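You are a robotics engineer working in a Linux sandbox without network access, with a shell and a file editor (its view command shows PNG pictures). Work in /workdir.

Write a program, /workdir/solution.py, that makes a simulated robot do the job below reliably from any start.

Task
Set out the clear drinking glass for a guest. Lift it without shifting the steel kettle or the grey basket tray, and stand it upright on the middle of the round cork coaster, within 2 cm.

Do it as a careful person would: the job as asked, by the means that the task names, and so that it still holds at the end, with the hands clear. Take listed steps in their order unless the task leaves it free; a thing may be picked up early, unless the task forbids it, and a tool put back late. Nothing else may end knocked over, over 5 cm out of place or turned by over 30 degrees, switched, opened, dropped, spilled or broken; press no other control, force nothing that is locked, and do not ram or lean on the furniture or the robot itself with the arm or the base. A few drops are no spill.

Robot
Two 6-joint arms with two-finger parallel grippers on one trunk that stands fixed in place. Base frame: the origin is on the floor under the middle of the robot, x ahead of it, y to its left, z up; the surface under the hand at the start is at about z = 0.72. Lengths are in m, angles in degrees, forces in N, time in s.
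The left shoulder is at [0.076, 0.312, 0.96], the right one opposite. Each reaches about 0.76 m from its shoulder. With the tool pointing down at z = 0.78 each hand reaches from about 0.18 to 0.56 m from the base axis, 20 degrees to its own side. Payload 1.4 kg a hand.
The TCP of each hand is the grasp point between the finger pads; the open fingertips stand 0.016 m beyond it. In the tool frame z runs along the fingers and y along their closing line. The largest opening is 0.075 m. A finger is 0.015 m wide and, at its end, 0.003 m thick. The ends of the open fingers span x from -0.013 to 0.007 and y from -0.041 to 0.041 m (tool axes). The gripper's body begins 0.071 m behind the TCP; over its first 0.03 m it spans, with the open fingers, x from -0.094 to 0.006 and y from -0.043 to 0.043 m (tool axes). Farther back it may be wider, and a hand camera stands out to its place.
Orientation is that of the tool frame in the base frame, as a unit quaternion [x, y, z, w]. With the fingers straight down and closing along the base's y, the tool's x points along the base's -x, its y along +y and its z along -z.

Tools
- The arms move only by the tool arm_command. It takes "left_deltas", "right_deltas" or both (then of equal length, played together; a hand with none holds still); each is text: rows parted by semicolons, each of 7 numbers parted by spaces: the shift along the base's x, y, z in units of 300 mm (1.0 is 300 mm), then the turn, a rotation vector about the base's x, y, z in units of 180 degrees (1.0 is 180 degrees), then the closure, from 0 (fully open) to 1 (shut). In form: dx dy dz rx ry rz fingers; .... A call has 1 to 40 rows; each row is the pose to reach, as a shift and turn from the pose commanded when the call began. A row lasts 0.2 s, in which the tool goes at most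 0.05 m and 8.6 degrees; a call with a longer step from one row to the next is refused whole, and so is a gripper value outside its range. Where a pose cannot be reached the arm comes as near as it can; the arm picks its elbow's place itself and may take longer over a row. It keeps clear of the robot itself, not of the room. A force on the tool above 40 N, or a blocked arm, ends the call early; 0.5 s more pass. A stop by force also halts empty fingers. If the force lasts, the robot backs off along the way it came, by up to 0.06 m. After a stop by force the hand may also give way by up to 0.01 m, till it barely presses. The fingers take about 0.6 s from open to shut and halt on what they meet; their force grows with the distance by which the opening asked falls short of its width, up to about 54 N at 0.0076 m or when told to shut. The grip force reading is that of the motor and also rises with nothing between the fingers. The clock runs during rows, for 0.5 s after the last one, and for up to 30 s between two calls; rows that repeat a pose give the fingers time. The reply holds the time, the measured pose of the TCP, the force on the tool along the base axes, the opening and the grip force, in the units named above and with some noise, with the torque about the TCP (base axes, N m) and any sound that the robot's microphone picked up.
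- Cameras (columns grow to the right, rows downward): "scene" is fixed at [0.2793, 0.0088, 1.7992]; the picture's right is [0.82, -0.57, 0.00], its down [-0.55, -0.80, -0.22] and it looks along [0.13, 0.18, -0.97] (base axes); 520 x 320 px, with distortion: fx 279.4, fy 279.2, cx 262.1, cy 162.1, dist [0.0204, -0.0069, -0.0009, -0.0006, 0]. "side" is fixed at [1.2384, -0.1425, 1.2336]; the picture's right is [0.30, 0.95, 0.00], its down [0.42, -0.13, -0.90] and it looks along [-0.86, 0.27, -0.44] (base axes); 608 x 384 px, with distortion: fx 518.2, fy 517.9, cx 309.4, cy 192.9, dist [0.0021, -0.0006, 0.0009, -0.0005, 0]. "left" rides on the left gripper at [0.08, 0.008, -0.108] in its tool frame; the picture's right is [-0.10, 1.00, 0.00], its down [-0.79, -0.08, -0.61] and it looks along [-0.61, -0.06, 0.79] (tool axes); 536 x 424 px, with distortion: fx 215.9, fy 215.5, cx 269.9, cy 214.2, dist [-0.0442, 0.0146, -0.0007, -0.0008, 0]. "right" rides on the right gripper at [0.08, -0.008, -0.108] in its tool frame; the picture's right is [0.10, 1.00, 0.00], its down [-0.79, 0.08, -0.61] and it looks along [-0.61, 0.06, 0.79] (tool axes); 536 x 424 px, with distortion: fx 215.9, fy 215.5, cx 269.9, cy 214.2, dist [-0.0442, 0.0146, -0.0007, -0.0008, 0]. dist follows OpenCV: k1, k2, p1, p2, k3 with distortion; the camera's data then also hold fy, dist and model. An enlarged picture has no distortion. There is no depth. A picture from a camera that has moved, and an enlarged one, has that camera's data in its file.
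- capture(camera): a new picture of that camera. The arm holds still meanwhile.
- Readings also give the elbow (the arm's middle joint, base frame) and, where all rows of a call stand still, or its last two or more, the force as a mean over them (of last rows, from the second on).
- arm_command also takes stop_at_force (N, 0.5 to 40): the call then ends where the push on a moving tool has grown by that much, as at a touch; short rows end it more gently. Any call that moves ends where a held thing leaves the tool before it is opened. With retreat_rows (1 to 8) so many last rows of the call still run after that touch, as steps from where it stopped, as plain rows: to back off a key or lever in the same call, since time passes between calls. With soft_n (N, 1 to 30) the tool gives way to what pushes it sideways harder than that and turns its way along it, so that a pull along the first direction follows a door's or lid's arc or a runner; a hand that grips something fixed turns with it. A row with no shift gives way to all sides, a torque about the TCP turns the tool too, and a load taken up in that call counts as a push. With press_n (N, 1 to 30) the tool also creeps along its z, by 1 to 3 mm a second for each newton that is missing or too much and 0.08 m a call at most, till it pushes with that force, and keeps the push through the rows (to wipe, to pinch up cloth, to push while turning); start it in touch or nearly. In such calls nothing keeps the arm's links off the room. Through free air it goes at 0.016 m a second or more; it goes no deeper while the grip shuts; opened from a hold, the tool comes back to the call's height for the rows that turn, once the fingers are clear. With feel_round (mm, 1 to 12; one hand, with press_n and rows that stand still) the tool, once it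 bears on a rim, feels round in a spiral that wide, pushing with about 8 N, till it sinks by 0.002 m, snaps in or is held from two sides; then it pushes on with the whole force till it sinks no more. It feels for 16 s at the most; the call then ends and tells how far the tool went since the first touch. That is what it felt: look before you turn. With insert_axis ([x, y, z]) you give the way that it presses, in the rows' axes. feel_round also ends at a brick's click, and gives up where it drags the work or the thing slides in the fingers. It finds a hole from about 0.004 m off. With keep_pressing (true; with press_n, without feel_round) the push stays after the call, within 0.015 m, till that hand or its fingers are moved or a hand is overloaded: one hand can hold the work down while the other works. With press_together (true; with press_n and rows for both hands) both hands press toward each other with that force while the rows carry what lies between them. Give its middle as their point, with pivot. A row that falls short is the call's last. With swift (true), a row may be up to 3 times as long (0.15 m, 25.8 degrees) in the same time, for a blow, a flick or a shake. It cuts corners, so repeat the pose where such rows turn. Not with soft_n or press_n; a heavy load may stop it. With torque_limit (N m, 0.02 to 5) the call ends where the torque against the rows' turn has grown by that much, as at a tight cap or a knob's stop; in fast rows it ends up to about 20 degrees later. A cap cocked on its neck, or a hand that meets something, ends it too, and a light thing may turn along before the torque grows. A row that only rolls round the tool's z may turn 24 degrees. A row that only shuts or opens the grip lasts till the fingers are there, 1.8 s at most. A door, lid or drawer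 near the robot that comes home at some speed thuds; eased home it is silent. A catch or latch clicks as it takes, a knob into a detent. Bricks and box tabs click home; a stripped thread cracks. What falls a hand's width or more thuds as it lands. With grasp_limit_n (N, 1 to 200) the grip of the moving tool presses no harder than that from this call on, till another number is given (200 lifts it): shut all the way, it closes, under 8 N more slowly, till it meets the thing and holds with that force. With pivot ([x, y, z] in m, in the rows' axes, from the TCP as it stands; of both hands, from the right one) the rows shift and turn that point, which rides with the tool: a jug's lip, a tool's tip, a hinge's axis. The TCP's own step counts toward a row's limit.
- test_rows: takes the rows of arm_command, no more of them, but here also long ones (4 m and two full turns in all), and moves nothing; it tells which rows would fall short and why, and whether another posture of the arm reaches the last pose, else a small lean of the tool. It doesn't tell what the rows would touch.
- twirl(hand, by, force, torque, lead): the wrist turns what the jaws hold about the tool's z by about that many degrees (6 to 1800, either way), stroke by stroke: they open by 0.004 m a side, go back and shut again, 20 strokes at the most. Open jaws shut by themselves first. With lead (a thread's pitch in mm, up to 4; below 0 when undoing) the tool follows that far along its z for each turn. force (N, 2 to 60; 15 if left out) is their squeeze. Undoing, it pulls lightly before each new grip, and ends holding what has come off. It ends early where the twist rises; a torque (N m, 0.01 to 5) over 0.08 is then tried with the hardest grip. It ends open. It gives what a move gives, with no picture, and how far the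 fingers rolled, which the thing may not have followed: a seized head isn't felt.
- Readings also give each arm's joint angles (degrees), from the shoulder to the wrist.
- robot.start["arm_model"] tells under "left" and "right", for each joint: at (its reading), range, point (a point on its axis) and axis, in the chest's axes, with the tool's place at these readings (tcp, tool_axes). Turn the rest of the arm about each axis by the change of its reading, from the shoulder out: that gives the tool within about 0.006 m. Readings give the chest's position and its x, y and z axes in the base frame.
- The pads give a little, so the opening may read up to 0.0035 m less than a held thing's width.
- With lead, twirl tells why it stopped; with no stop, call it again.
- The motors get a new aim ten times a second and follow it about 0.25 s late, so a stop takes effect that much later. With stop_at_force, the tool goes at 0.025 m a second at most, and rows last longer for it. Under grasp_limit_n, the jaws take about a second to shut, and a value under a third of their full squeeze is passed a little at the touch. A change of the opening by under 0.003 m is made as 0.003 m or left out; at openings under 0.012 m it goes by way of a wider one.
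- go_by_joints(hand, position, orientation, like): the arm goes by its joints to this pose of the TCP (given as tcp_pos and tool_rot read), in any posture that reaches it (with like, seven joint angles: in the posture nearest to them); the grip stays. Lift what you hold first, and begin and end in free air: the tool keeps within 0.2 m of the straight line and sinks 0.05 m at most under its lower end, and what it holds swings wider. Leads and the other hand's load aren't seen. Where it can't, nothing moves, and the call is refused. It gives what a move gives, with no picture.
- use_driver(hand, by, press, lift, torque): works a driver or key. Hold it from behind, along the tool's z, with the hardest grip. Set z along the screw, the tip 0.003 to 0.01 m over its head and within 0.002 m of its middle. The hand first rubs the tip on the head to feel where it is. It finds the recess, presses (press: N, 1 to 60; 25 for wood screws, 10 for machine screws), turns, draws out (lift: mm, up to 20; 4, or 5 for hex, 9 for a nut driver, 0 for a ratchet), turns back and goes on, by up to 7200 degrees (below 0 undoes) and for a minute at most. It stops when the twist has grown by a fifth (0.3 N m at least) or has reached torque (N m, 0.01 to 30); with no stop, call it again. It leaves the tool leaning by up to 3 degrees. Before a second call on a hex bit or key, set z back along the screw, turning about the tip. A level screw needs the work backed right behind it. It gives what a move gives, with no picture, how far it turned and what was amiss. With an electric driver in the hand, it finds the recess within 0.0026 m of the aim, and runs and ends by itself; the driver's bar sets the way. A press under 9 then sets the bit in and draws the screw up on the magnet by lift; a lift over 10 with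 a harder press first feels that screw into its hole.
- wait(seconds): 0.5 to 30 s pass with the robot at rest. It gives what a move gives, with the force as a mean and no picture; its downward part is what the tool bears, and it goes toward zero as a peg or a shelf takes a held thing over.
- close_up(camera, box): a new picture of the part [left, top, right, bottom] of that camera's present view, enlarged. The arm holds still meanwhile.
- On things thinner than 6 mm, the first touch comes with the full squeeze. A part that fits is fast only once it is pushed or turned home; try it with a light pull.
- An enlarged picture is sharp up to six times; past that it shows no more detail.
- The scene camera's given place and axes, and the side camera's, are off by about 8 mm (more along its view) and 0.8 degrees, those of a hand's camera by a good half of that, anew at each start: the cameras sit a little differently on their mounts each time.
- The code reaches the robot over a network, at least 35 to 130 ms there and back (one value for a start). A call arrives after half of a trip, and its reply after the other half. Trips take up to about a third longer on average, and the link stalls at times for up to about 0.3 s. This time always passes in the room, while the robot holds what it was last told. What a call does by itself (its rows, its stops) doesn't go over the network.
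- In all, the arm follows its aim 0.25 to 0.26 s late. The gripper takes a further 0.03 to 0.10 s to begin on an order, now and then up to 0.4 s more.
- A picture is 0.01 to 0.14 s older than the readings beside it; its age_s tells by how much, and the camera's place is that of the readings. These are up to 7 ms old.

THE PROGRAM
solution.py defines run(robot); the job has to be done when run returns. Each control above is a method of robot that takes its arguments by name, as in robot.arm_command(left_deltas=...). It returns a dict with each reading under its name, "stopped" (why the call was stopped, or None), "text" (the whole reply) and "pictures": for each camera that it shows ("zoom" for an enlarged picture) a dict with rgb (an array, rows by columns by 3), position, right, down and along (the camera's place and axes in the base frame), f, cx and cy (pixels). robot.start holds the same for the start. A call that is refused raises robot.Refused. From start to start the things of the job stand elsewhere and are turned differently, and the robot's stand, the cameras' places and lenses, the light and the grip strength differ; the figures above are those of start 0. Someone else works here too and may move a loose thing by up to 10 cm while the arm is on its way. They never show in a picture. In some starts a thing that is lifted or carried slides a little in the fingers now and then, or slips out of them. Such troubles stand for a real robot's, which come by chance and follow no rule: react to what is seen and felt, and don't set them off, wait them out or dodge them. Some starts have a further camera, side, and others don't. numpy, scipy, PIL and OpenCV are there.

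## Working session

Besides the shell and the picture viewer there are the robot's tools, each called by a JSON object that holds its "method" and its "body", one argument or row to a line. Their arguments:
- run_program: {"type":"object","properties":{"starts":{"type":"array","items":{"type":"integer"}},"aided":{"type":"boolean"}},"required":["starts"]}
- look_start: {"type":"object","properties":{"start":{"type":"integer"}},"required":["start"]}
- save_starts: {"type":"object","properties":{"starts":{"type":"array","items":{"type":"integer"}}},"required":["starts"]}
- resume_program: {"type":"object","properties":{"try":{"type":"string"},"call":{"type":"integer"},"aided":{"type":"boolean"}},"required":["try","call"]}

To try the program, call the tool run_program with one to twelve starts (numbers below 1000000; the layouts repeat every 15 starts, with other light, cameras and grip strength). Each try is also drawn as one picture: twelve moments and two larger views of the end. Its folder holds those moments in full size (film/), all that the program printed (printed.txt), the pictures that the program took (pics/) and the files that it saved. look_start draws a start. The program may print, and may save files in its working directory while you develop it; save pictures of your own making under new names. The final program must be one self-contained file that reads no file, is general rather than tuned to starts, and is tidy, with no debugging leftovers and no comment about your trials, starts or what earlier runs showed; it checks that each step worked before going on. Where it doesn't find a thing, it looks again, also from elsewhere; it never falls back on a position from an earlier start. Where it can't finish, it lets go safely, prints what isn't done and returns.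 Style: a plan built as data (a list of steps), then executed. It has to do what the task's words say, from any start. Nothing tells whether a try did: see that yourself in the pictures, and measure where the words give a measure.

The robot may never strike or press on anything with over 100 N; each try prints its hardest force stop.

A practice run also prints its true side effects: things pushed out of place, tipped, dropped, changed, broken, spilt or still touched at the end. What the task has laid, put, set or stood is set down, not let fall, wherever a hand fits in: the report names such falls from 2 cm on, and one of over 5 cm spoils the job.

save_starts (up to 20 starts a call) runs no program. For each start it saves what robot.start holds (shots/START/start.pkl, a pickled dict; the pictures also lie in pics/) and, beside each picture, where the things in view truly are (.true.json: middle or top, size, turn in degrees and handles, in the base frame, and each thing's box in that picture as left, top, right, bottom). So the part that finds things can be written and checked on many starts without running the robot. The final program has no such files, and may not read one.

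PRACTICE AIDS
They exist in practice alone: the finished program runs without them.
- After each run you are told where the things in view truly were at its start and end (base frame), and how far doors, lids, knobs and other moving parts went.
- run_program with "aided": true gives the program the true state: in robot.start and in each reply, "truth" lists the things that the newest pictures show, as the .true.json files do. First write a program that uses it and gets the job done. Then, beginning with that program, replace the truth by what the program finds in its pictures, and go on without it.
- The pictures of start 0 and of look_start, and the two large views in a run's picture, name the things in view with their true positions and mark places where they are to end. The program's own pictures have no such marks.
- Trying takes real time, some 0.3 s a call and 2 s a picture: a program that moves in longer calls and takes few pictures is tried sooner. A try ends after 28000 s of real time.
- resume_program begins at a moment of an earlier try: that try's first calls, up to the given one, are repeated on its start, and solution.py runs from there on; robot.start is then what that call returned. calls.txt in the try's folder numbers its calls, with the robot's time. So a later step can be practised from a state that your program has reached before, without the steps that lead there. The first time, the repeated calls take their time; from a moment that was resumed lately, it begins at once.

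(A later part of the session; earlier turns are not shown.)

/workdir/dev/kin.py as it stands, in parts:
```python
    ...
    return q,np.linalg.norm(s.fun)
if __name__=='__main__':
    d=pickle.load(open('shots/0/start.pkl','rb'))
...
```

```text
truly, at the start (base frame, m): drinking glass middle [0.589, 0.121, 0.777], turned -35.0 degrees; coaster top [0.432, -0.056, 0.726], turned 126.0 degrees; steel kettle middle [0.743, 0.154, 0.814], turned -28.0 degrees; coaster middle [0.432, -0.056, 0.723], turned 126.0 degrees; left zip lip middle [0.569, 0.017, 0.726], turned -41.0 degrees; middle zip lip middle [0.613, -0.022, 0.726], turned -41.0 degrees; clear zip bag middle [0.655, 0.025, 0.729]; paper napkin middle [0.653, 0.022, 0.725], its own corners [[0.584, 0.028, 0.724], [0.678, -0.043, 0.725], [0.722, 0.016, 0.725], [0.628, 0.087, 0.725]], 100% lying open; paper napkin middle [0.653, 0.026, 0.724], its own corners [[0.584, 0.034, 0.724], [0.675, -0.04, 0.724], [0.722, 0.018, 0.724], [0.63, 0.092, 0.724]], 100% lying open; paper napkin middle [0.663, 0.025, 0.724], its own corners [[0.595, 0.041, 0.724], [0.678, -0.043, 0.724], [0.731, 0.01, 0.724], [0.647, 0.093, 0.724]], 100% lying open
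truly, at the end (base frame, m): drinking glass middle [0.589, 0.121, 0.777], turned -35.0 degrees; coaster top [0.432, -0.056, 0.726], turned 126.0 degrees; steel kettle middle [0.743, 0.154, 0.814], turned -28.0 degrees; kettle lid middle [0.726, 0.163, 0.899], turned to -0.0 degrees (shut 0.0, open 82.0); grey basket tray middle [0.684, 0.103, 0.754], turned -41.0 degrees; left zip lip middle [0.569, 0.017, 0.726], turned -41.0 degrees; left bag zip middle [0.569, 0.017, 0.724], turned -41.0 degrees; clear zip bag middle [0.655, 0.025, 0.729]; paper napkin middle [0.653, 0.026, 0.724], its own corners [[0.584, 0.034, 0.724], [0.675, -0.04, 0.724], [0.722, 0.018, 0.724], [0.63, 0.092, 0.724]], 100% lying open; paper napkin middle [0.653, 0.022, 0.725], its own corners [[0.584, 0.028, 0.724], [0.678, -0.043, 0.725], [0.722, 0.016, 0.725], [0.628, 0.087, 0.725]], 100% lying open; paper napkin middle [0.663, 0.025, 0.724], its own corners [[0.595, 0.041, 0.724], [0.678, -0.043, 0.724], [0.731, 0.01, 0.724], [0.647, 0.093, 0.724]], 100% lying open; middle zip lip middle [0.613, -0.022, 0.726], turned -41.0 degrees; middle bag zip middle [0.613, -0.022, 0.724], turned -41.0 degrees; kettle switch middle [0.812, 0.117, 0.905], turned to 0.0 degrees (shut 0.0, open 14.0); right zip lip middle [0.658, -0.061, 0.726], turned -41.0 degrees; coaster middle [0.432, -0.056, 0.723], turned 126.0 degrees
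truly, parts that move: kettle lid turns from 0 (shut) to 82 (open) degrees: -0 at the start, -0 to -0 on the way, -0 at the end; kettle switch turns from 0 (shut) to 14 (open) degrees: 0 at the start, 0 to 0 on the way, 0 at the end
go left [0.237 0.477 1.02 ] err mm [1.5 0.9 1.4] deg [-0.  -0.  -0.7] F [3.9, 1.6, 3.9] q [-44.9, -12.6, 0.0, 106.1, 66.4, 89.8, -0.6]
go right [ 0.237 -0.477  1.02 ] err mm [-3.3  1.6 -2.1] deg [-0.1  0.4 -0.4] F [-0.6, 2.2, -1.1] q [-45.0, -13.6, 0.0, 107.7, 66.1, 90.5, 0.3]
pitch 44.324537742228735
go left [0.475 0.159 0.951] err mm [-4.5  1.5 -1.1] deg [-0.4  0.3  1.5] F [-5.7, 2.9, -2.1] q [18.8, 7.7, 0.0, 111.8, 16.4, 90.8, 1.5]
go left [0.475 0.159 0.951] err mm [ 1.3 -1.4  1.1] deg [ 0.1 -0.2 -0.3] F [-2.6, 0.4, -1.5] q [18.8, 8.7, 0.0, 110.4, 16.4, 90.0, -0.2]
go left [0.532 0.14  0.901] err mm [-1.6 -0.   1.9] deg [ 0.3 -0.1 -0.3] F [-5.9, 2.3, -0.1] q [18.8, 24.0, 0.0, 102.1, 9.7, 90.1, -0.3]
go left [0.532 0.14  0.901] err mm [ 0.5 -0.9 -0.1] deg [ 0.1 -0.1 -0. ] F [-4.9, 2.0, -0.1] q [18.8, 24.5, 0.0, 101.9, 9.2, 90.1, -0.1]
go left [0.561 0.131 0.876] err mm [-0.8  1.2 -0.5] deg [ 0.1  0.1 -0.1] F [-7.8, 2.3, 0.0] q [18.6, 32.5, 0.0, 95.6, 7.8, 90.0, -0.2]
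go left [0.561 0.131 0.876] err mm [ 0.7 -0.3  0.7] deg [ 0.1 -0.1 -0.2] F [-5.1, 1.7, 0.1] q [18.7, 32.7, 0.0, 95.2, 7.8, 90.0, -0.1]

start 4: the program ran to its end; ended at 18 s after 22 calls; force stops 0; side effects: none; picture: runs/006_start4/film.png
truly, at the start (base frame, m): drinking glass middle [0.589, 0.121, 0.777], turned -35.0 degrees; coaster top [0.433, -0.109, 0.726], turned -74.0 degrees; steel kettle middle [0.743, 0.154, 0.814], turned -28.0 degrees; coaster middle [0.433, -0.109, 0.723], turned -74.0 degrees; left zip lip middle [0.569, 0.017, 0.726], turned -41.0 degrees; middle zip lip middle [0.613, -0.022, 0.726], turned -41.0 degrees; clear zip bag middle [0.655, 0.025, 0.729]; paper napkin middle [0.653, 0.022, 0.725], its own corners [[0.584, 0.028, 0.724], [0.678, -0.043, 0.725], [0.722, 0.016, 0.725], [0.628, 0.087, 0.725]], 100% lying open; kettle lid middle [0.726, 0.163, 0.899], turned to -0.0 degrees (shut 0.0, open 82.0); paper napkin middle [0.663, 0.025, 0.724], its own corners [[0.595, 0.041, 0.724], [0.678, -0.043, 0.724], [0.731, 0.01, 0.724], [0.647, 0.093, 0.724]], 100% lying open; grey basket tray middle [0.684, 0.103, 0.754], turned -41.0 degrees
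truly, at the end (base frame, m): drinking glass middle [0.589, 0.121, 0.777], turned -35.0 degrees; coaster top [0.433, -0.109, 0.726], turned -74.0 degrees; steel kettle middle [0.743, 0.154, 0.814], turned -28.0 degrees; kettle lid middle [0.726, 0.163, 0.899], turned to -0.0 degrees (shut 0.0, open 82.0); grey basket tray middle [0.684, 0.103, 0.754], turned -41.0 degrees; left zip lip middle [0.569, 0.017, 0.726], turned -41.0 degrees; left bag zip middle [0.569, 0.017, 0.724], turned -41.0 degrees; clear zip bag middle [0.655, 0.025, 0.729]; paper napkin middle [0.653, 0.026, 0.724], its own corners [[0.584, 0.034, 0.724], [0.675, -0.04, 0.724], [0.722, 0.018, 0.724], [0.63, 0.092, 0.724]], 100% lying open; paper napkin middle [0.653, 0.022, 0.725], its own corners [[0.584, 0.028, 0.724], [0.678, -0.043, 0.725], [0.722, 0.016, 0.725], [0.628, 0.087, 0.725]], 100% lying open; paper napkin middle [0.663, 0.025, 0.724], its own corners [[0.595, 0.041, 0.724], [0.678, -0.043, 0.724], [0.731, 0.01, 0.724], [0.647, 0.093, 0.724]], 100% lying open; middle zip lip middle [0.613, -0.022, 0.726], turned -41.0 degrees; middle bag zip middle [0.613, -0.022, 0.724], turned -41.0 degrees; kettle switch middle [0.812, 0.117, 0.905], turned to 0.0 degrees (shut 0.0, open 14.0); right zip lip middle [0.658, -0.061, 0.726], turned -41.0 degrees; right bag zip middle [0.658, -0.061, 0.724], turned -41.0 degrees
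truly, parts that move: kettle lid turns from 0 (shut) to 82 (open) degrees: -0 at the start, -0 to -0 on the way, -0 at the end; kettle switch turns from 0 (shut) to 14 (open) degrees: 0 at the start, 0 to 0 on the way, 0 at the end
go left [0.237 0.477 1.02 ] err mm [ 0.1 -2.5 -1.8] deg [0.1 0.3 0.4] F [-2.5, -3.8, -3.9] q [-44.3, -13.2, 0.0, 107.4, 66.0, 90.6, 0.9]
go right [ 0.237 -0.477  1.02 ] err mm [ 0.2  0.6 -2.9] deg [ 0.1  0.3 -0.4] F [-2.1, 3.7, -4.0] q [-44.8, -12.8, 0.0, 107.3, 65.9, 90.2, 0.5]
pitch 28.340433233968184
go left [0.475 0.159 0.951] err mm [-4.3  4.7  1.7] deg [-0.1  0.2  0.1] F [-8.1, 2.9, -3.2] q [18.2, 19.3, 0.0, 89.9, 42.6, 89.7, -0.3]
go left [0.475 0.159 0.951] err mm [2.2 0.6 0.6] deg [-0.2 -0.  -0.1] F [-4.3, 2.9, -2.2] q [18.5, 20.8, 0.0, 88.2, 42.7, 89.7, -0.2]
go left [0.532 0.14  0.901] err mm [-1.5 -0.   0.2] deg [-0.   0.3 -0.2] F [-9.3, 2.9, -1.7] q [18.7, 35.6, 0.0, 77.5, 38.7, 89.8, -0.1]
go left [0.532 0.14  0.901] err mm [-0.1 -0.5 -0.1] deg [ 0.2  0.2 -0.1] F [-5.7, 1.6, -0.9] q [18.8, 35.8, 0.0, 77.2, 38.7, 90.0, -0.1]
go left [0.561 0.131 0.876] err mm [-2.   0.2 -0.6] deg [-0.  -0.1 -0.1] F [-10.9, 3.7, -1.9] q [18.7, 43.7, 0.0, 69.9, 38.0, 90.0, -0.1]
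go left [0.561 0.131 0.876] err mm [ 3.3 -0.3  3.5] deg [-0.3 -0.8  0. ] F [-5.3, 1.8, -0.3] q [18.6, 44.0, 0.0, 68.7, 38.0, 90.0, -0.1]

start 5: the program ran to its end; ended at 15 s after 22 calls; force stops 0; side effects: none; picture: runs/006_start5/film.png
truly, at the start (base frame, m): drinking glass middle [0.589, 0.121, 0.777], turned -35.0 degrees; coaster top [0.548, -0.275, 0.726], turned -131.0 degrees; steel kettle middle [0.743, 0.154, 0.814], turned -28.0 degrees; coaster middle [0.548, -0.275, 0.723], turned -131.0 degrees; middle zip lip middle [0.613, -0.022, 0.726], turned -41.0 degrees; left zip lip middle [0.569, 0.017, 0.726], turned -41.0 degrees; right zip lip middle [0.658, -0.061, 0.726], turned -41.0 degrees; clear zip bag middle [0.655, 0.025, 0.729]; paper napkin middle [0.653, 0.022, 0.725], its own corners [[0.584, 0.028, 0.724], [0.678, -0.043, 0.725], [0.722, 0.016, 0.725], [0.628, 0.087, 0.725]], 100% lying open; paper napkin middle [0.663, 0.025, 0.724], its own corners [[0.595, 0.041, 0.724], [0.678, -0.043, 0.724], [0.731, 0.01, 0.724], [0.647, 0.093, 0.724]], 100% lying open
truly, at the end (base frame, m): drinking glass middle [0.589, 0.121, 0.777], turned -35.0 degrees; coaster top [0.548, -0.275, 0.726], turned -131.0 degrees; steel kettle middle [0.743, 0.154, 0.814], turned -28.0 degrees; kettle lid middle [0.726, 0.163, 0.899], turned to -0.0 degrees (shut 0.0, open 82.0); grey basket tray middle [0.684, 0.103, 0.754], turned -41.0 degrees; left zip lip middle [0.569, 0.017, 0.726], turned -41.0 degrees; left bag zip middle [0.569, 0.017, 0.724], turned -41.0 degrees; clear zip bag middle [0.655, 0.025, 0.729]; paper napkin middle [0.653, 0.026, 0.724], its own corners [[0.584, 0.034, 0.724], [0.675, -0.04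, 0.724], [0.722, 0.018, 0.724], [0.63, 0.092, 0.724]], 100% lying open; paper napkin middle [0.653, 0.022, 0.725], its own corners [[0.584, 0.028, 0.724], [0.678, -0.043, 0.725], [0.722, 0.016, 0.725], [0.628, 0.087, 0.725]], 100% lying open; paper napkin middle [0.663, 0.025, 0.724], its own corners [[0.595, 0.041, 0.724], [0.678, -0.043, 0.724], [0.731, 0.01, 0.724], [0.647, 0.093, 0.724]], 100% lying open; middle zip lip middle [0.613, -0.022, 0.726], turned -41.0 degrees; middle bag zip middle [0.613, -0.022, 0.724], turned -41.0 degrees; kettle switch middle [0.812, 0.117, 0.905], turned to 0.0 degrees (shut 0.0, open 14.0); right zip lip middle [0.658, -0.061, 0.726], turned -41.0 degrees; right bag zip middle [0.658, -0.061, 0.724], turned -41.0 degrees
truly, parts that move: kettle lid turns from 0 (shut) to 82 (open) degrees: -0 at the start, -0 to -0 on the way, -0 at the end; kettle switch turns from 0 (shut) to 14 (open) degrees: 0 at the start, 0 to 0 on the way, 0 at the end
go left [0.237 0.477 1.02 ] err mm [ 2.   1.4 -0.6] deg [ 0.5 -0.1 -0.5] F [3.6, 1.6, 2.7] q [-44.8, -12.8, 0.0, 106.8, 65.6, 90.0, -0.4]
go right [ 0.237 -0.477  1.02 ] err mm [-0.9 -0.9 -5.7] deg [ 0.1  0.6 -0.3] F [1.8, 0.7, -2.2] q [-45.0, -12.7, 0.0, 107.8, 65.4, 90.4, 0.1]
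pitch 42.9629942843641
go left [0.475 0.159 0.951] err mm [-4.8  0.7 -1.5] deg [0.1 0.8 1. ] F [-2.6, 0.9, -0.6] q [19.0, 8.9, 0.0, 109.5, 19.5, 90.7, 1.0]
go left [0.475 0.159 0.951] err mm [-0.1 -1.4  0.3] deg [-0.2  0.2 -0.1] F [-2.8, 0.4, -0.3] q [18.8, 9.5, 0.0, 108.7, 18.9, 89.7, 0.2]
go left [0.532 0.14  0.901] err mm [-1.8  0.5  0.9] deg [-0.1  0.  -0.3] F [-8.5, 2.5, -1.0] q [18.6, 24.7, 0.0, 100.4, 12.0, 89.7, -0.2]
go left [0.532 0.14  0.901] err mm [-0.8 -0.  -1.4] deg [-0.   0.3 -0.3] F [-4.8, 1.1, -0.3] q [18.6, 25.2, 0.0, 100.1, 11.9, 89.7, -0.2]
go left [0.561 0.131 0.876] err mm [2.2 0.2 2.1] deg [ 0.2 -0.1 -0. ] F [-8.3, 2.5, -0.7] q [18.6, 33.4, 0.0, 92.8, 10.8, 90.1, -0.2]
go left [0.561 0.131 0.876] err mm [ 4.2 -1.6  3.8] deg [-0.1 -0.7  0. ] F [2.9, -0.5, 1.4] q [18.8, 33.5, 0.0, 92.7, 10.2, 90.2, 0.0]

start 6: the program ran to its end; ended at 16 s after 22 calls; force stops 0; side effects: none; picture: runs/006_start6/film.png
truly, at the start (base frame, m): drinking glass middle [0.552, -0.331, 0.777], turned -80.0 degrees; coaster top [0.282, -0.387, 0.726], turned -1.0 degrees; steel kettle middle [0.684, -0.417, 0.814], turned -73.0 degrees; coaster middle [0.282, -0.387, 0.723], turned -1.0 degrees; clear zip bag middle [0.531, -0.445, 0.729]; paper napkin middle [0.527, -0.447, 0.725], its own corners [[0.482, -0.393, 0.724], [0.499, -0.51, 0.725], [0.572, -0.5, 0.725], [0.555, -0.383, 0.725]], 100% lying open; paper napkin middle [0.53, -0.443, 0.724], its own corners [[0.487, -0.389, 0.724], [0.499, -0.506, 0.724], [0.573, -0.498, 0.724], [0.56, -0.381, 0.724]], 100% lying open; paper napkin middle [0.536, -0.451, 0.724], its own corners [[0.499, -0.392, 0.724], [0.499, -0.51, 0.724], [0.573, -0.51, 0.724], [0.573, -0.392, 0.724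]], 100% lying open; kettle lid middle [0.679, -0.399, 0.899], turned to -0.0 degrees (shut 0.0, open 82.0); grey basket tray middle [0.606, -0.411, 0.754], turned -86.0 degrees; kettle switch middle [0.707, -0.491, 0.905], turned to 0.0 degrees (shut 0.0, open 14.0)
truly, at the end (base frame, m): drinking glass middle [0.552, -0.331, 0.777], turned -80.0 degrees; coaster top [0.282, -0.387, 0.726], turned -1.0 degrees; steel kettle middle [0.684, -0.417, 0.814], turned -73.0 degrees; kettle lid middle [0.679, -0.399, 0.899], turned to -0.0 degrees (shut 0.0, open 82.0); grey basket tray middle [0.606, -0.411, 0.754], turned -86.0 degrees; clear zip bag middle [0.531, -0.445, 0.729]; paper napkin middle [0.53, -0.443, 0.724], its own corners [[0.487, -0.389, 0.724], [0.499, -0.506, 0.724], [0.573, -0.498, 0.724], [0.56, -0.381, 0.724]], 100% lying open; paper napkin middle [0.527, -0.447, 0.725], its own corners [[0.482, -0.393, 0.724], [0.499, -0.51, 0.725], [0.572, -0.5, 0.725], [0.555, -0.383, 0.725]], 100% lying open; paper napkin middle [0.536, -0.451, 0.724], its own corners [[0.499, -0.392, 0.724], [0.499, -0.51, 0.724], [0.573, -0.51, 0.724], [0.573, -0.392, 0.724]], 100% lying open; kettle switch middle [0.707, -0.491, 0.905], turned to 0.0 degrees (shut 0.0, open 14.0); coaster middle [0.282, -0.387, 0.723], turned -1.0 degrees
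truly, parts that move: kettle lid turns from 0 (shut) to 82 (open) degrees: -0 at the start, -0 to -0 on the way, -0 at the end; kettle switch turns from 0 (shut) to 14 (open) degrees: 0 at the start, 0 to 0 on the way, 0 at the end
go left [0.237 0.477 1.02 ] err mm [-2.8 -1.2 -1.6] deg [-0.2  0.7  0.4] F [-2.0, -3.7, -4.1] q [-44.9, -13.0, 0.0, 107.1, 66.6, 90.5, 0.4]
go right [ 0.237 -0.477  1.02 ] err mm [ 0.  -1.6  0.2] deg [0.2 0.6 0.2] F [3.5, -1.9, 3.5] q [-45.1, -12.2, 0.0, 106.1, 66.7, 90.2, -0.4]
pitch 44.120368558540136
go right [ 0.432 -0.323  0.951] err mm [-0.3 -0.2  4.4] deg [ 0.6 -1.  -0.1] F [0.1, 0.2, 2.8] q [-4.0, -6.5, 0.0, 125.5, 16.0, 89.4, 0.3]
go right [ 0.432 -0.323  0.951] err mm [-0.3  1.4 -2.7] deg [0.  0.2 0.2] F [-0.5, -1.4, -0.3] q [-3.4, -5.4, 0.0, 125.5, 15.9, 90.1, 0.1]
go right [ 0.492 -0.327  0.901] err mm [-4.7  1.1 -0.4] deg [-0.1  0.3 -0. ] F [-5.7, 0.0, 0.6] q [-3.4, 10.7, 0.0, 120.2, 5.3, 90.3, 0.1]
go right [ 0.492 -0.327  0.901] err mm [ 0.9  0.5 -1. ] deg [-0.   0.2  0. ] F [-2.7, 0.4, -0.2] q [-3.5, 11.9, 0.0, 119.0, 5.2, 90.2, 0.1]
go right [ 0.522 -0.329  0.876] err mm [-1.5  0.5  0.4] deg [-0.1  0.3 -0. ] F [-4.8, 1.1, 1.0] q [-3.5, 19.8, 0.0, 114.5, 1.9, 90.2, 0.1]
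go right [ 0.522 -0.329  0.876] err mm [0.8 0.1 0.1] deg [-0.1  0.  -0.1] F [-5.5, 2.0, 0.5] q [-3.5, 20.2, 0.0, 114.2, 1.5, 90.2, 0.1]

start 7: the program ran to its end; ended at 16 s after 22 calls; force stops 0; side effects: none; picture: runs/006_start7/film.png
truly, at the start (base frame, m): drinking glass middle [0.624, 0.086, 0.777], turned -35.0 degrees; coaster top [0.581, -0.25, 0.726], turned 166.0 degrees; steel kettle middle [0.779, 0.118, 0.814], turned -28.0 degrees; coaster middle [0.581, -0.25, 0.723], turned 166.0 degrees; left zip lip middle [0.604, -0.019, 0.726], turned -41.0 degrees; middle zip lip middle [0.649, -0.058, 0.726], turned -41.0 degrees; right zip lip middle [0.694, -0.096, 0.726], turned -41.0 degrees; clear zip bag middle [0.69, -0.01, 0.729]; paper napkin middle [0.688, -0.014, 0.725], its own corners [[0.619, -0.008, 0.724], [0.713, -0.079, 0.725], [0.758, -0.02, 0.725], [0.664, 0.051, 0.725]], 100% lying open; paper napkin middle [0.688, -0.009, 0.724], its own corners [[0.619, -0.001, 0.724], [0.711, -0.075, 0.724], [0.757, -0.018, 0.724], [0.665, 0.056, 0.724]], 100% lying open; paper napkin middle [0.698, -0.01, 0.724], its own corners [[0.63, 0.005, 0.724], [0.714, -0.078, 0.724], [0.766, -0.026, 0.724], [0.683, 0.058, 0.724]], 100% lying open
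truly, at the end (base frame, m): drinking glass middle [0.624, 0.086, 0.777], turned -35.0 degrees; coaster top [0.581, -0.25, 0.726], turned 166.0 degrees; steel kettle middle [0.779, 0.118, 0.814], turned -28.0 degrees; kettle lid middle [0.762, 0.127, 0.899], turned to -0.0 degrees (shut 0.0, open 82.0); grey basket tray middle [0.719, 0.067, 0.754], turned -41.0 degrees; left zip lip middle [0.604, -0.019, 0.726], turned -41.0 degrees; left bag zip middle [0.604, -0.019, 0.724], turned -41.0 degrees; clear zip bag middle [0.69, -0.01, 0.729]; paper napkin middle [0.688, -0.009, 0.724], its own corners [[0.619, -0.001, 0.724], [0.711, -0.075, 0.724], [0.757, -0.018, 0.724], [0.665, 0.056, 0.724]], 100% lying open; paper napkin middle [0.688, -0.014, 0.725], its own corners [[0.619, -0.008, 0.724], [0.713, -0.079, 0.725], [0.758, -0.02, 0.725], [0.664, 0.051, 0.725]], 100% lying open; paper napkin middle [0.698, -0.01, 0.724], its own corners [[0.63, 0.005, 0.724], [0.714, -0.078, 0.724], [0.766, -0.026, 0.724], [0.683, 0.058, 0.724]], 100% lying open; middle zip lip middle [0.649, -0.058, 0.726], turned -41.0 degrees; middle bag zip middle [0.649, -0.058, 0.724], turned -41.0 degrees; kettle switch middle [0.847, 0.082, 0.905], turned to 0.0 degrees (shut 0.0, open 14.0); right zip lip middle [0.694, -0.096, 0.726], turned -41.0 degrees; right bag zip middle [0.694, -0.096, 0.724], turned -41.0 degrees
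truly, parts that move: kettle lid turns from 0 (shut) to 82 (open) degrees: -0 at the start, -0 to -0 on the way, -0 at the end; kettle switch turns from 0 (shut) to 14 (open) degrees: 0 at the start, 0 to 0 on the way, 0 at the end
go left [0.237 0.477 1.02 ] err mm [-2.1 -1.7 -2. ] deg [-0.1  0.4  0.3] F [-3.1, -4.3, -3.2] q [-44.9, -13.2, 0.0, 107.4, 66.2, 90.3, 0.2]
go right [ 0.237 -0.477  1.02 ] err mm [-2.7  1.8 -1.3] deg [ 0.1  0.2 -0.3] F [-1.9, 3.1, -3.2] q [-45.1, -13.5, 0.0, 107.5, 66.2, 90.1, 0.1]
pitch 37.37261632942237
go left [0.512 0.129 0.951] err mm [-0.2  5.6  3.9] deg [-0.2 -0.4  0.3] F [-8.1, 3.3, -2.2] q [20.1, 21.9, 0.0, 89.5, 30.8, 89.7, -0.3]
go left [0.512 0.129 0.951] err mm [ 1.4 -1.1  0.8] deg [-0.1 -0.  -0.3] F [2.5, 0.0, 1.6] q [20.8, 23.2, 0.0, 88.0, 31.3, 89.8, -0.3]
go left [0.568 0.107 0.901] err mm [-2.3 -1.1  0. ] deg [ 0.1  0.2 -0.4] F [-8.9, 3.5, -1.5] q [21.0, 38.3, 0.0, 76.3, 28.2, 89.8, -0.2]
go left [0.568 0.107 0.901] err mm [ 1.6 -2.3  1.1] deg [-0.3 -0.4 -0.2] F [-4.4, 1.1, -0.7] q [20.9, 38.6, 0.0, 76.0, 27.5, 89.8, 0.0]
go left [0.596 0.097 0.876] err mm [-0.2 -0.1 -2. ] deg [-0.1  0.  -0.1] F [-10.6, 4.2, -1.5] q [20.8, 47.5, 0.0, 66.9, 28.2, 89.8, 0.1]
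go left [0.596 0.097 0.876] err mm [ 2.3 -1.1  2.7] deg [-0.1 -0.4  0.1] F [-6.5, 2.3, -0.2] q [20.8, 47.5, 0.0, 66.1, 28.7, 90.2, 0.1]

start 8: the program ran to its end; ended at 15 s after 22 calls; force stops 0; side effects: none; picture: runs/006_start8/film.png
truly, at the start (base frame, m): drinking glass middle [0.553, 0.086, 0.777], turned -35.0 degrees; coaster top [0.342, -0.23, 0.726], turned -150.0 degrees; steel kettle middle [0.708, 0.118, 0.814], turned -28.0 degrees; coaster middle [0.342, -0.23, 0.723], turned -150.0 degrees; left zip lip middle [0.533, -0.019, 0.726], turned -41.0 degrees; middle zip lip middle [0.578, -0.058, 0.726], turned -41.0 degrees; right zip lip middle [0.623, -0.096, 0.726], turned -41.0 degrees; clear zip bag middle [0.619, -0.01, 0.729]; paper napkin middle [0.618, -0.014, 0.725], its own corners [[0.548, -0.008, 0.724], [0.643, -0.079, 0.725], [0.687, -0.02, 0.725], [0.593, 0.051, 0.725]], 100% lying open
truly, at the end (base frame, m): drinking glass middle [0.553, 0.086, 0.777], turned -35.0 degrees; coaster top [0.342, -0.23, 0.726], turned -150.0 degrees; steel kettle middle [0.708, 0.118, 0.814], turned -28.0 degrees; kettle lid middle [0.691, 0.127, 0.899], turned to -0.0 degrees (shut 0.0, open 82.0); grey basket tray middle [0.648, 0.067, 0.754], turned -41.0 degrees; left zip lip middle [0.533, -0.019, 0.726], turned -41.0 degrees; left bag zip middle [0.533, -0.019, 0.724], turned -41.0 degrees; clear zip bag middle [0.619, -0.01, 0.729]; paper napkin middle [0.617, -0.009, 0.724], its own corners [[0.548, -0.001, 0.724], [0.64, -0.075, 0.724], [0.686, -0.018, 0.724], [0.595, 0.056, 0.724]], 100% lying open; paper napkin middle [0.618, -0.014, 0.725], its own corners [[0.548, -0.008, 0.724], [0.643,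 -0.079, 0.725], [0.687, -0.02, 0.725], [0.593, 0.051, 0.725]], 100% lying open; paper napkin middle [0.627, -0.01, 0.724], its own corners [[0.559, 0.005, 0.724], [0.643, -0.078, 0.724], [0.695, -0.026, 0.724], [0.612, 0.058, 0.724]], 100% lying open; middle zip lip middle [0.578, -0.058, 0.726], turned -41.0 degrees; middle bag zip middle [0.578, -0.058, 0.724], turned -41.0 degrees; kettle switch middle [0.777, 0.082, 0.905], turned to 0.0 degrees (shut 0.0, open 14.0); right zip lip middle [0.623, -0.096, 0.726], turned -41.0 degrees; coaster middle [0.342, -0.23, 0.723], turned -150.0 degrees
truly, parts that move: kettle lid turns from 0 (shut) to 82 (open) degrees: -0 at the start, -0 to -0 on the way, -0 at the end; kettle switch turns from 0 (shut) to 14 (open) degrees: 0 at the start, 0 to 0 on the way, 0 at the end
go left [0.237 0.477 1.02 ] err mm [ 0.4 -0.3 -0.1] deg [ 0.1  0.2 -0.6] F [4.1, 2.3, 3.3] q [-44.7, -12.8, 0.0, 106.7, 66.2, 90.1, -0.3]
go right [ 0.237 -0.477  1.02 ] err mm [-3.1  2.6 -1.3] deg [ 0.2  0.8 -0.4] F [-1.4, 2.6, -3.0] q [-44.7, -13.3, 0.0, 107.2, 66.7, 90.6, 0.5]
pitch 42.44255499089432
go left [0.443 0.134 0.951] err mm [-2.7  3.3 -0.6] deg [-0.2  0.3  1.2] F [-3.2, 3.7, -0.7] q [23.2, 4.7, 0.0, 114.1, 19.1, 90.3, 0.9]
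go left [0.443 0.134 0.951] err mm [2.  0.1 1.3] deg [-0.3 -0.1 -0.1] F [2.7, -1.5, 2.0] q [23.2, 5.4, 0.0, 113.1, 18.8, 89.6, -0.1]
go left [0.498 0.11  0.901] err mm [-2.7  0.8  1. ] deg [ 0.   0.2 -0.4] F [-7.2, 3.3, -0.2] q [23.4, 20.7, 0.0, 105.9, 11.2, 89.7, -0.3]
go left [0.498 0.11  0.901] err mm [-1.3  0.5 -1.6] deg [0.2 0.1 0. ] F [-4.2, 0.9, -0.8] q [23.5, 21.2, 0.0, 105.7, 10.9, 90.1, -0.1]
go left [0.525 0.098 0.876] err mm [ 1.1 -1.   1.6] deg [ 0.1 -0.1 -0.1] F [-7.6, 4.4, -0.5] q [23.6, 29.5, 0.0, 99.0, 9.0, 90.1, -0.1]
go left [0.525 0.098 0.876] err mm [ 1.8 -1.   1.7] deg [ 0.1 -0.3 -0.1] F [-1.0, 1.5, 0.8] q [23.5, 29.5, 0.0, 99.0, 8.8, 90.1, -0.1]

start 9: the program ran to its end; ended at 18 s after 22 calls; force stops 0; side effects: none; picture: runs/006_start9/film.png
truly, at the start (base frame, m): drinking glass middle [0.589, 0.121, 0.777], turned -35.0 degrees; coaster top [0.424, -0.231, 0.726], turned -127.0 degrees; steel kettle middle [0.743, 0.154, 0.814], turned -28.0 degrees; coaster middle [0.424, -0.231, 0.723], turned -127.0 degrees; left zip lip middle [0.569, 0.017, 0.726], turned -41.0 degrees; middle zip lip middle [0.613, -0.022, 0.726], turned -41.0 degrees; right zip lip middle [0.658, -0.061, 0.726], turned -41.0 degrees; clear zip bag middle [0.655, 0.025, 0.729]; paper napkin middle [0.653, 0.022, 0.725], its own corners [[0.584, 0.028, 0.724], [0.678, -0.043, 0.725], [0.722, 0.016, 0.725], [0.628, 0.087, 0.725]], 100% lying open
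truly, at the end (base frame, m): drinking glass middle [0.589, 0.121, 0.777], turned -35.0 degrees; coaster top [0.424, -0.231, 0.726], turned -127.0 degrees; steel kettle middle [0.743, 0.154, 0.814], turned -28.0 degrees; kettle lid middle [0.726, 0.163, 0.899], turned to -0.0 degrees (shut 0.0, open 82.0); grey basket tray middle [0.684, 0.103, 0.754], turned -41.0 degrees; left zip lip middle [0.569, 0.017, 0.726], turned -41.0 degrees; left bag zip middle [0.569, 0.017, 0.724], turned -41.0 degrees; clear zip bag middle [0.655, 0.025, 0.729]; paper napkin middle [0.653, 0.026, 0.724], its own corners [[0.584, 0.034, 0.724], [0.675, -0.04, 0.724], [0.722, 0.018, 0.724], [0.63, 0.092, 0.724]], 100% lying open; paper napkin middle [0.653, 0.022, 0.725], its own corners [[0.584, 0.028, 0.724], [0.678, -0.043, 0.725], [0.722, 0.016, 0.725], [0.628, 0.087, 0.725]], 100% lying open; paper napkin middle [0.663, 0.025, 0.724], its own corners [[0.595, 0.041, 0.724], [0.678, -0.043, 0.724], [0.731, 0.01, 0.724], [0.647, 0.093, 0.724]], 100% lying open; middle zip lip middle [0.613, -0.022, 0.726], turned -41.0 degrees; middle bag zip middle [0.613, -0.022, 0.724], turned -41.0 degrees; kettle switch middle [0.812, 0.117, 0.905], turned to 0.0 degrees (shut 0.0, open 14.0); right zip lip middle [0.658, -0.061, 0.726], turned -41.0 degrees; right bag zip middle [0.658, -0.061, 0.724], turned -41.0 degrees
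truly, parts that move: kettle lid turns from 0 (shut) to 82 (open) degrees: -0 at the start, -0 to -0 on the way, -0 at the end; kettle switch turns from 0 (shut) to 14 (open) degrees: 0 at the start, 0 to 0 on the way, 0 at the end
go left [0.237 0.477 1.02 ] err mm [1.3 0.7 0. ] deg [-0.1  0.6 -0.6] F [2.8, 1.0, 2.2] q [-44.7, -12.3, 0.0, 106.2, 66.5, 90.2, -0.4]
go right [ 0.237 -0.477  1.02 ] err mm [-2.7  2.1 -1.3] deg [ 0.2  0.3 -0.1] F [-1.8, 3.2, -3.5] q [-45.0, -13.4, 0.0, 107.4, 66.4, 90.1, 0.1]
pitch 35.229966138304356
go left [0.475 0.159 0.951] err mm [-3.2  2.7  0.9] deg [-0.3 -0.4  1.2] F [-7.5, 3.2, -2.6] q [18.6, 13.5, 0.0, 100.3, 30.5, 90.5, 1.0]
go left [0.475 0.159 0.951] err mm [ 1.7 -1.1  0.4] deg [-0.3 -0.2 -0.4] F [-0.6, 0.8, 0.7] q [18.6, 15.0, 0.0, 98.5, 31.1, 89.7, -0.2]
go left [0.532 0.14  0.901] err mm [-1.9  0.5  2.3] deg [-0.3  0.1 -0.2] F [-0.7, 0.5, 0.0] q [18.6, 29.6, 0.0, 89.1, 26.2, 89.6, -0.2]
go left [0.532 0.14  0.901] err mm [ 0.1 -0.5 -1.4] deg [ 0.1  0.2 -0.2] F [-3.3, 3.5, -0.4] q [18.7, 30.4, 0.0, 88.5, 26.1, 89.9, -0.2]
go left [0.561 0.131 0.876] err mm [-1.4  0.3 -0.7] deg [0.1 0.1 0. ] F [-9.2, 4.0, -0.8] q [18.8, 38.0, 0.0, 82.1, 24.7, 90.1, 0.1]
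go left [0.561 0.131 0.876] err mm [ 3.  -0.9  1.7] deg [-0.2 -0.4  0.1] F [-6.1, 1.2, -1.3] q [18.7, 38.4, 0.0, 81.1, 24.8, 90.1, 0.1]

start 10: the program ran to its end; ended at 15 s after 22 calls; force stops 0; side effects: none; picture: runs/006_start10/film.png
truly, at the start (base frame, m): drinking glass middle [0.518, 0.121, 0.777], turned -35.0 degrees; coaster top [0.421, -0.182, 0.726], turned -12.0 degrees; steel kettle middle [0.673, 0.154, 0.814], turned -28.0 degrees; coaster middle [0.421, -0.182, 0.723], turned -12.0 degrees; left zip lip middle [0.498, 0.017, 0.726], turned -41.0 degrees; middle zip lip middle [0.543, -0.022, 0.726], turned -41.0 degrees; right zip lip middle [0.588, -0.061, 0.726], turned -41.0 degrees; clear zip bag middle [0.584, 0.025, 0.729]; paper napkin middle [0.582, 0.022, 0.725], its own corners [[0.513, 0.028, 0.724], [0.607, -0.043, 0.725], [0.652, 0.016, 0.725], [0.557, 0.087, 0.725]], 100% lying open; paper napkin middle [0.592, 0.025, 0.724], its own corners [[0.524, 0.041, 0.724], [0.608, -0.043, 0.724], [0.66, 0.01, 0.724], [0.576, 0.093, 0.724]], 100% lying open
truly, at the end (base frame, m): drinking glass middle [0.518, 0.121, 0.777], turned -35.0 degrees; coaster top [0.421, -0.182, 0.726], turned -12.0 degrees; steel kettle middle [0.673, 0.154, 0.814], turned -28.0 degrees; kettle lid middle [0.656, 0.163, 0.899], turned to -0.0 degrees (shut 0.0, open 82.0); grey basket tray middle [0.613, 0.103, 0.754], turned -41.0 degrees; left zip lip middle [0.498, 0.017, 0.726], turned -41.0 degrees; left bag zip middle [0.498, 0.017, 0.724], turned -41.0 degrees; clear zip bag middle [0.584, 0.025, 0.729]; paper napkin middle [0.582, 0.026, 0.724], its own corners [[0.513, 0.034, 0.724], [0.605, -0.04, 0.724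], [0.651, 0.018, 0.724], [0.559, 0.092, 0.724]], 100% lying open; paper napkin middle [0.582, 0.022, 0.725], its own corners [[0.513, 0.028, 0.724], [0.607, -0.043, 0.725], [0.652, 0.016, 0.725], [0.557, 0.087, 0.725]], 100% lying open; paper napkin middle [0.592, 0.025, 0.724], its own corners [[0.524, 0.041, 0.724], [0.608, -0.043, 0.724], [0.66, 0.01, 0.724], [0.576, 0.093, 0.724]], 100% lying open; middle zip lip middle [0.543, -0.022, 0.726], turned -41.0 degrees; middle bag zip middle [0.543, -0.022, 0.724], turned -41.0 degrees; kettle switch middle [0.741, 0.117, 0.905], turned to 0.0 degrees (shut 0.0, open 14.0); right zip lip middle [0.588, -0.061, 0.726], turned -41.0 degrees; right bag zip middle [0.588, -0.061, 0.724], turned -41.0 degrees
truly, parts that move: kettle lid turns from 0 (shut) to 82 (open) degrees: -0 at the start, -0 to -0 on the way, -0 at the end; kettle switch turns from 0 (shut) to 14 (open) degrees: 0 at the start, 0 to 0 on the way, 0 at the end
go left [0.237 0.477 1.02 ] err mm [ 1.7  0.9 -0.1] deg [ 0.3 -0.2 -0.9] F [2.3, 1.9, 3.1] q [-44.9, -12.9, 0.0, 106.8, 65.8, 89.8, -0.7]
go right [ 0.237 -0.477  1.02 ] err mm [-3.8  2.8 -1.9] deg [ 0.1  0.7 -0.2] F [-1.6, 3.2, -3.6] q [-44.9, -13.5, 0.0, 107.5, 66.6, 90.4, 0.1]
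pitch 38.39057051086146
go left [0.406 0.165 0.951] err mm [-3.6  2.6 -0.6] deg [0.2 0.4 1. ] F [-4.7, 2.4, -2.1] q [21.4, -2.5, 0.0, 119.2, 25.4, 90.7, 0.7]
go left [0.406 0.165 0.951] err mm [-0.3  0.1 -0.8] deg [ 0.2  0.1 -0.1] F [-3.2, 1.1, -0.5] q [21.4, -1.8, 0.0, 118.8, 24.7, 90.1, -0.1]
go left [0.462 0.143 0.901] err mm [-0.4  0.5  1.7] deg [ 0.  -0.4 -0.2] F [-6.7, 3.1, -1.4] q [21.3, 13.8, 0.0, 112.9, 14.5, 90.0, -0.2]
go left [0.462 0.143 0.901] err mm [ 0.4 -0.  -0.6] deg [-0.1 -0.1 -0.2] F [-3.9, 1.9, -0.4] q [21.3, 14.4, 0.0, 112.7, 14.5, 89.9, 0.0]
go left [0.49  0.132 0.876] err mm [-0.3 -1.   0.7] deg [ 0.1 -0.  -0.1] F [-6.6, 2.9, 0.1] q [21.5, 22.5, 0.0, 107.4, 11.7, 90.1, 0.0]
go left [0.49  0.132 0.876] err mm [ 0.6 -1.1  0.7] deg [-0.1  0.  -0.3] F [-4.0, 2.5, -0.2] q [21.4, 22.6, 0.0, 107.3, 11.7, 89.8, 0.0]

start 11: the program ran to its end; ended at 17 s after 22 calls; force stops 0; side effects: none; picture: runs/006_start11/film.png
truly, at the start (base frame, m): drinking glass middle [0.589, 0.121, 0.777], turned -35.0 degrees; coaster top [0.449, -0.17, 0.726], turned 117.0 degrees; steel kettle middle [0.743, 0.154, 0.814], turned -28.0 degrees; coaster middle [0.449, -0.17, 0.723], turned 117.0 degrees; left zip lip middle [0.569, 0.017, 0.726], turned -41.0 degrees; middle zip lip middle [0.613, -0.022, 0.726], turned -41.0 degrees; right zip lip middle [0.658, -0.061, 0.726], turned -41.0 degrees; clear zip bag middle [0.655, 0.025, 0.729]
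truly, at the end (base frame, m): drinking glass middle [0.589, 0.121, 0.777], turned -35.0 degrees; coaster top [0.449, -0.17, 0.726], turned 117.0 degrees; steel kettle middle [0.743, 0.154, 0.814], turned -28.0 degrees; kettle lid middle [0.726, 0.163, 0.899], turned to -0.0 degrees (shut 0.0, open 82.0); grey basket tray middle [0.684, 0.103, 0.754], turned -41.0 degrees; left zip lip middle [0.569, 0.017, 0.726], turned -41.0 degrees; left bag zip middle [0.569, 0.017, 0.724], turned -41.0 degrees; clear zip bag middle [0.655, 0.025, 0.729]; paper napkin middle [0.653, 0.026, 0.724], its own corners [[0.584, 0.034, 0.724], [0.675, -0.04, 0.724], [0.722, 0.018, 0.724], [0.63, 0.092, 0.724]], 100% lying open; paper napkin middle [0.653, 0.022, 0.725], its own corners [[0.584, 0.028, 0.724], [0.678, -0.043, 0.725], [0.722, 0.016, 0.725], [0.628, 0.087, 0.725]], 100% lying open; paper napkin middle [0.663, 0.025, 0.724], its own corners [[0.595, 0.041, 0.724], [0.678, -0.043, 0.724], [0.731, 0.01, 0.724], [0.647, 0.093, 0.724]], 100% lying open; middle zip lip middle [0.613, -0.022, 0.726], turned -41.0 degrees; middle bag zip middle [0.613, -0.022, 0.724], turned -41.0 degrees; kettle switch middle [0.812, 0.117, 0.905], turned to 0.0 degrees (shut 0.0, open 14.0); right zip lip middle [0.658, -0.061, 0.726], turned -41.0 degrees; right bag zip middle [0.658, -0.061, 0.724], turned -41.0 degrees
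truly, parts that move: kettle lid turns from 0 (shut) to 82 (open) degrees: -0 at the start, -0 to -0 on the way, -0 at the end; kettle switch turns from 0 (shut) to 14 (open) degrees: 0 at the start, 0 to 0 on the way, 0 at the end
go left [0.237 0.477 1.02 ] err mm [2.2 0.2 0. ] deg [ 0.1 -0.1 -0.5] F [3.7, 1.8, 2.7] q [-44.6, -12.8, 0.0, 106.7, 65.9, 90.0, 0.0]
go right [ 0.237 -0.477  1.02 ] err mm [-2.2  1.5 -1.9] deg [0.1 0.3 0.2] F [-3.3, 3.0, -6.6] q [-45.0, -13.4, 0.0, 107.5, 66.2, 90.0, -0.3]
pitch 31.49057821069991
go left [0.475 0.159 0.951] err mm [-5.1  2.3  2. ] deg [0.2 0.3 1.1] F [-5.8, 2.2, -2.0] q [18.8, 16.7, 0.0, 94.2, 38.0, 90.7, 0.9]
go left [0.475 0.159 0.951] err mm [ 1.3 -0.3 -0.5] deg [-0.2  0.  -0.1] F [-7.9, 2.0, -3.3] q [18.6, 18.0, 0.0, 93.3, 37.2, 89.8, -0.1]
go left [0.532 0.14  0.901] err mm [-1.6 -0.5 -0.2] deg [-0.2  0.3 -0.4] F [-7.0, 2.8, -0.9] q [18.7, 32.9, 0.0, 82.8, 33.1, 89.6, -0.2]
go left [0.532 0.14  0.901] err mm [ 1.6 -0.8  1.4] deg [ 0.1 -0.  -0. ] F [-5.3, 1.6, -1.5] q [18.7, 33.3, 0.0, 82.0, 33.2, 90.0, -0.1]
go left [0.561 0.131 0.876] err mm [-1.5  0.3  0.5] deg [ 0.2  0.3 -0. ] F [-10.7, 4.0, -1.8] q [18.7, 41.2, 0.0, 74.9, 32.8, 90.1, -0.1]
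go left [0.561 0.131 0.876] err mm [ 3.7 -1.   2.1] deg [-0.5 -1.   0.2] F [5.0, -1.5, 1.5] q [18.7, 41.1, 0.0, 75.1, 31.2, 90.0, 0.2]
```

```bash
cd /workdir; cat > dev/showlog.py <<'E'
import sys,cv2,numpy as np,pickle,glob,re
def grid(ims,n,W,out):
    o=[]
    for lab,im in ims:
        s=W/im.shape[1]
        im=cv2.resize(np.ascontiguousarray(im[:,:,::-1]),(W,int(im.shape[0]*s)),interpolation=cv2.INTER_AREA if s<1 else cv2.INTER_CUBIC)
        cv2.putText(im,lab,(3,14),0,0.45,(0,255,255),1); o.append(im)
    H=max(i.shape[0] for i in o)
    o=[np.pad(i,((0,H-i.shape[0]),(0,0),(0,0))) for i in o]
    while len(o)%n: o.append(o[0]*0)
    cv2.imwrite(out,np.vstack([np.hstack(o[i:i+n]) for i in range(0,len(o),n)]))
def logs(pat):
    for d in sorted(glob.glob('runs/'+pat),key=lambda d:[int(x) for x in re.findall(r'\d+',d)]):
        try: yield d.split('/')[-1],pickle.load(open(d+'/log.pkl','rb'))
        except FileNotFoundError: pass
def gam(im,g=0.7): return (255*(im/255.)**g).astype(np.uint8)
if __name__=='__main__':
    ims=[(d+' '+e['tag'],gam(e['pic']['rgb'])) for d,L in logs(sys.argv[1]) for e in L if re.search(sys.argv[2],e['tag'])]
    grid(ims,int(sys.argv[3]),int(sys.argv[4]),'view/m.png')
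E
python3 dev/showlog.py '006_*' '^2:zoom' 4 400; cp view/m.png view/m2.png; python3 dev/showlog.py '006_start[012]' '^f' 3 536
```

```text
(no output)
```

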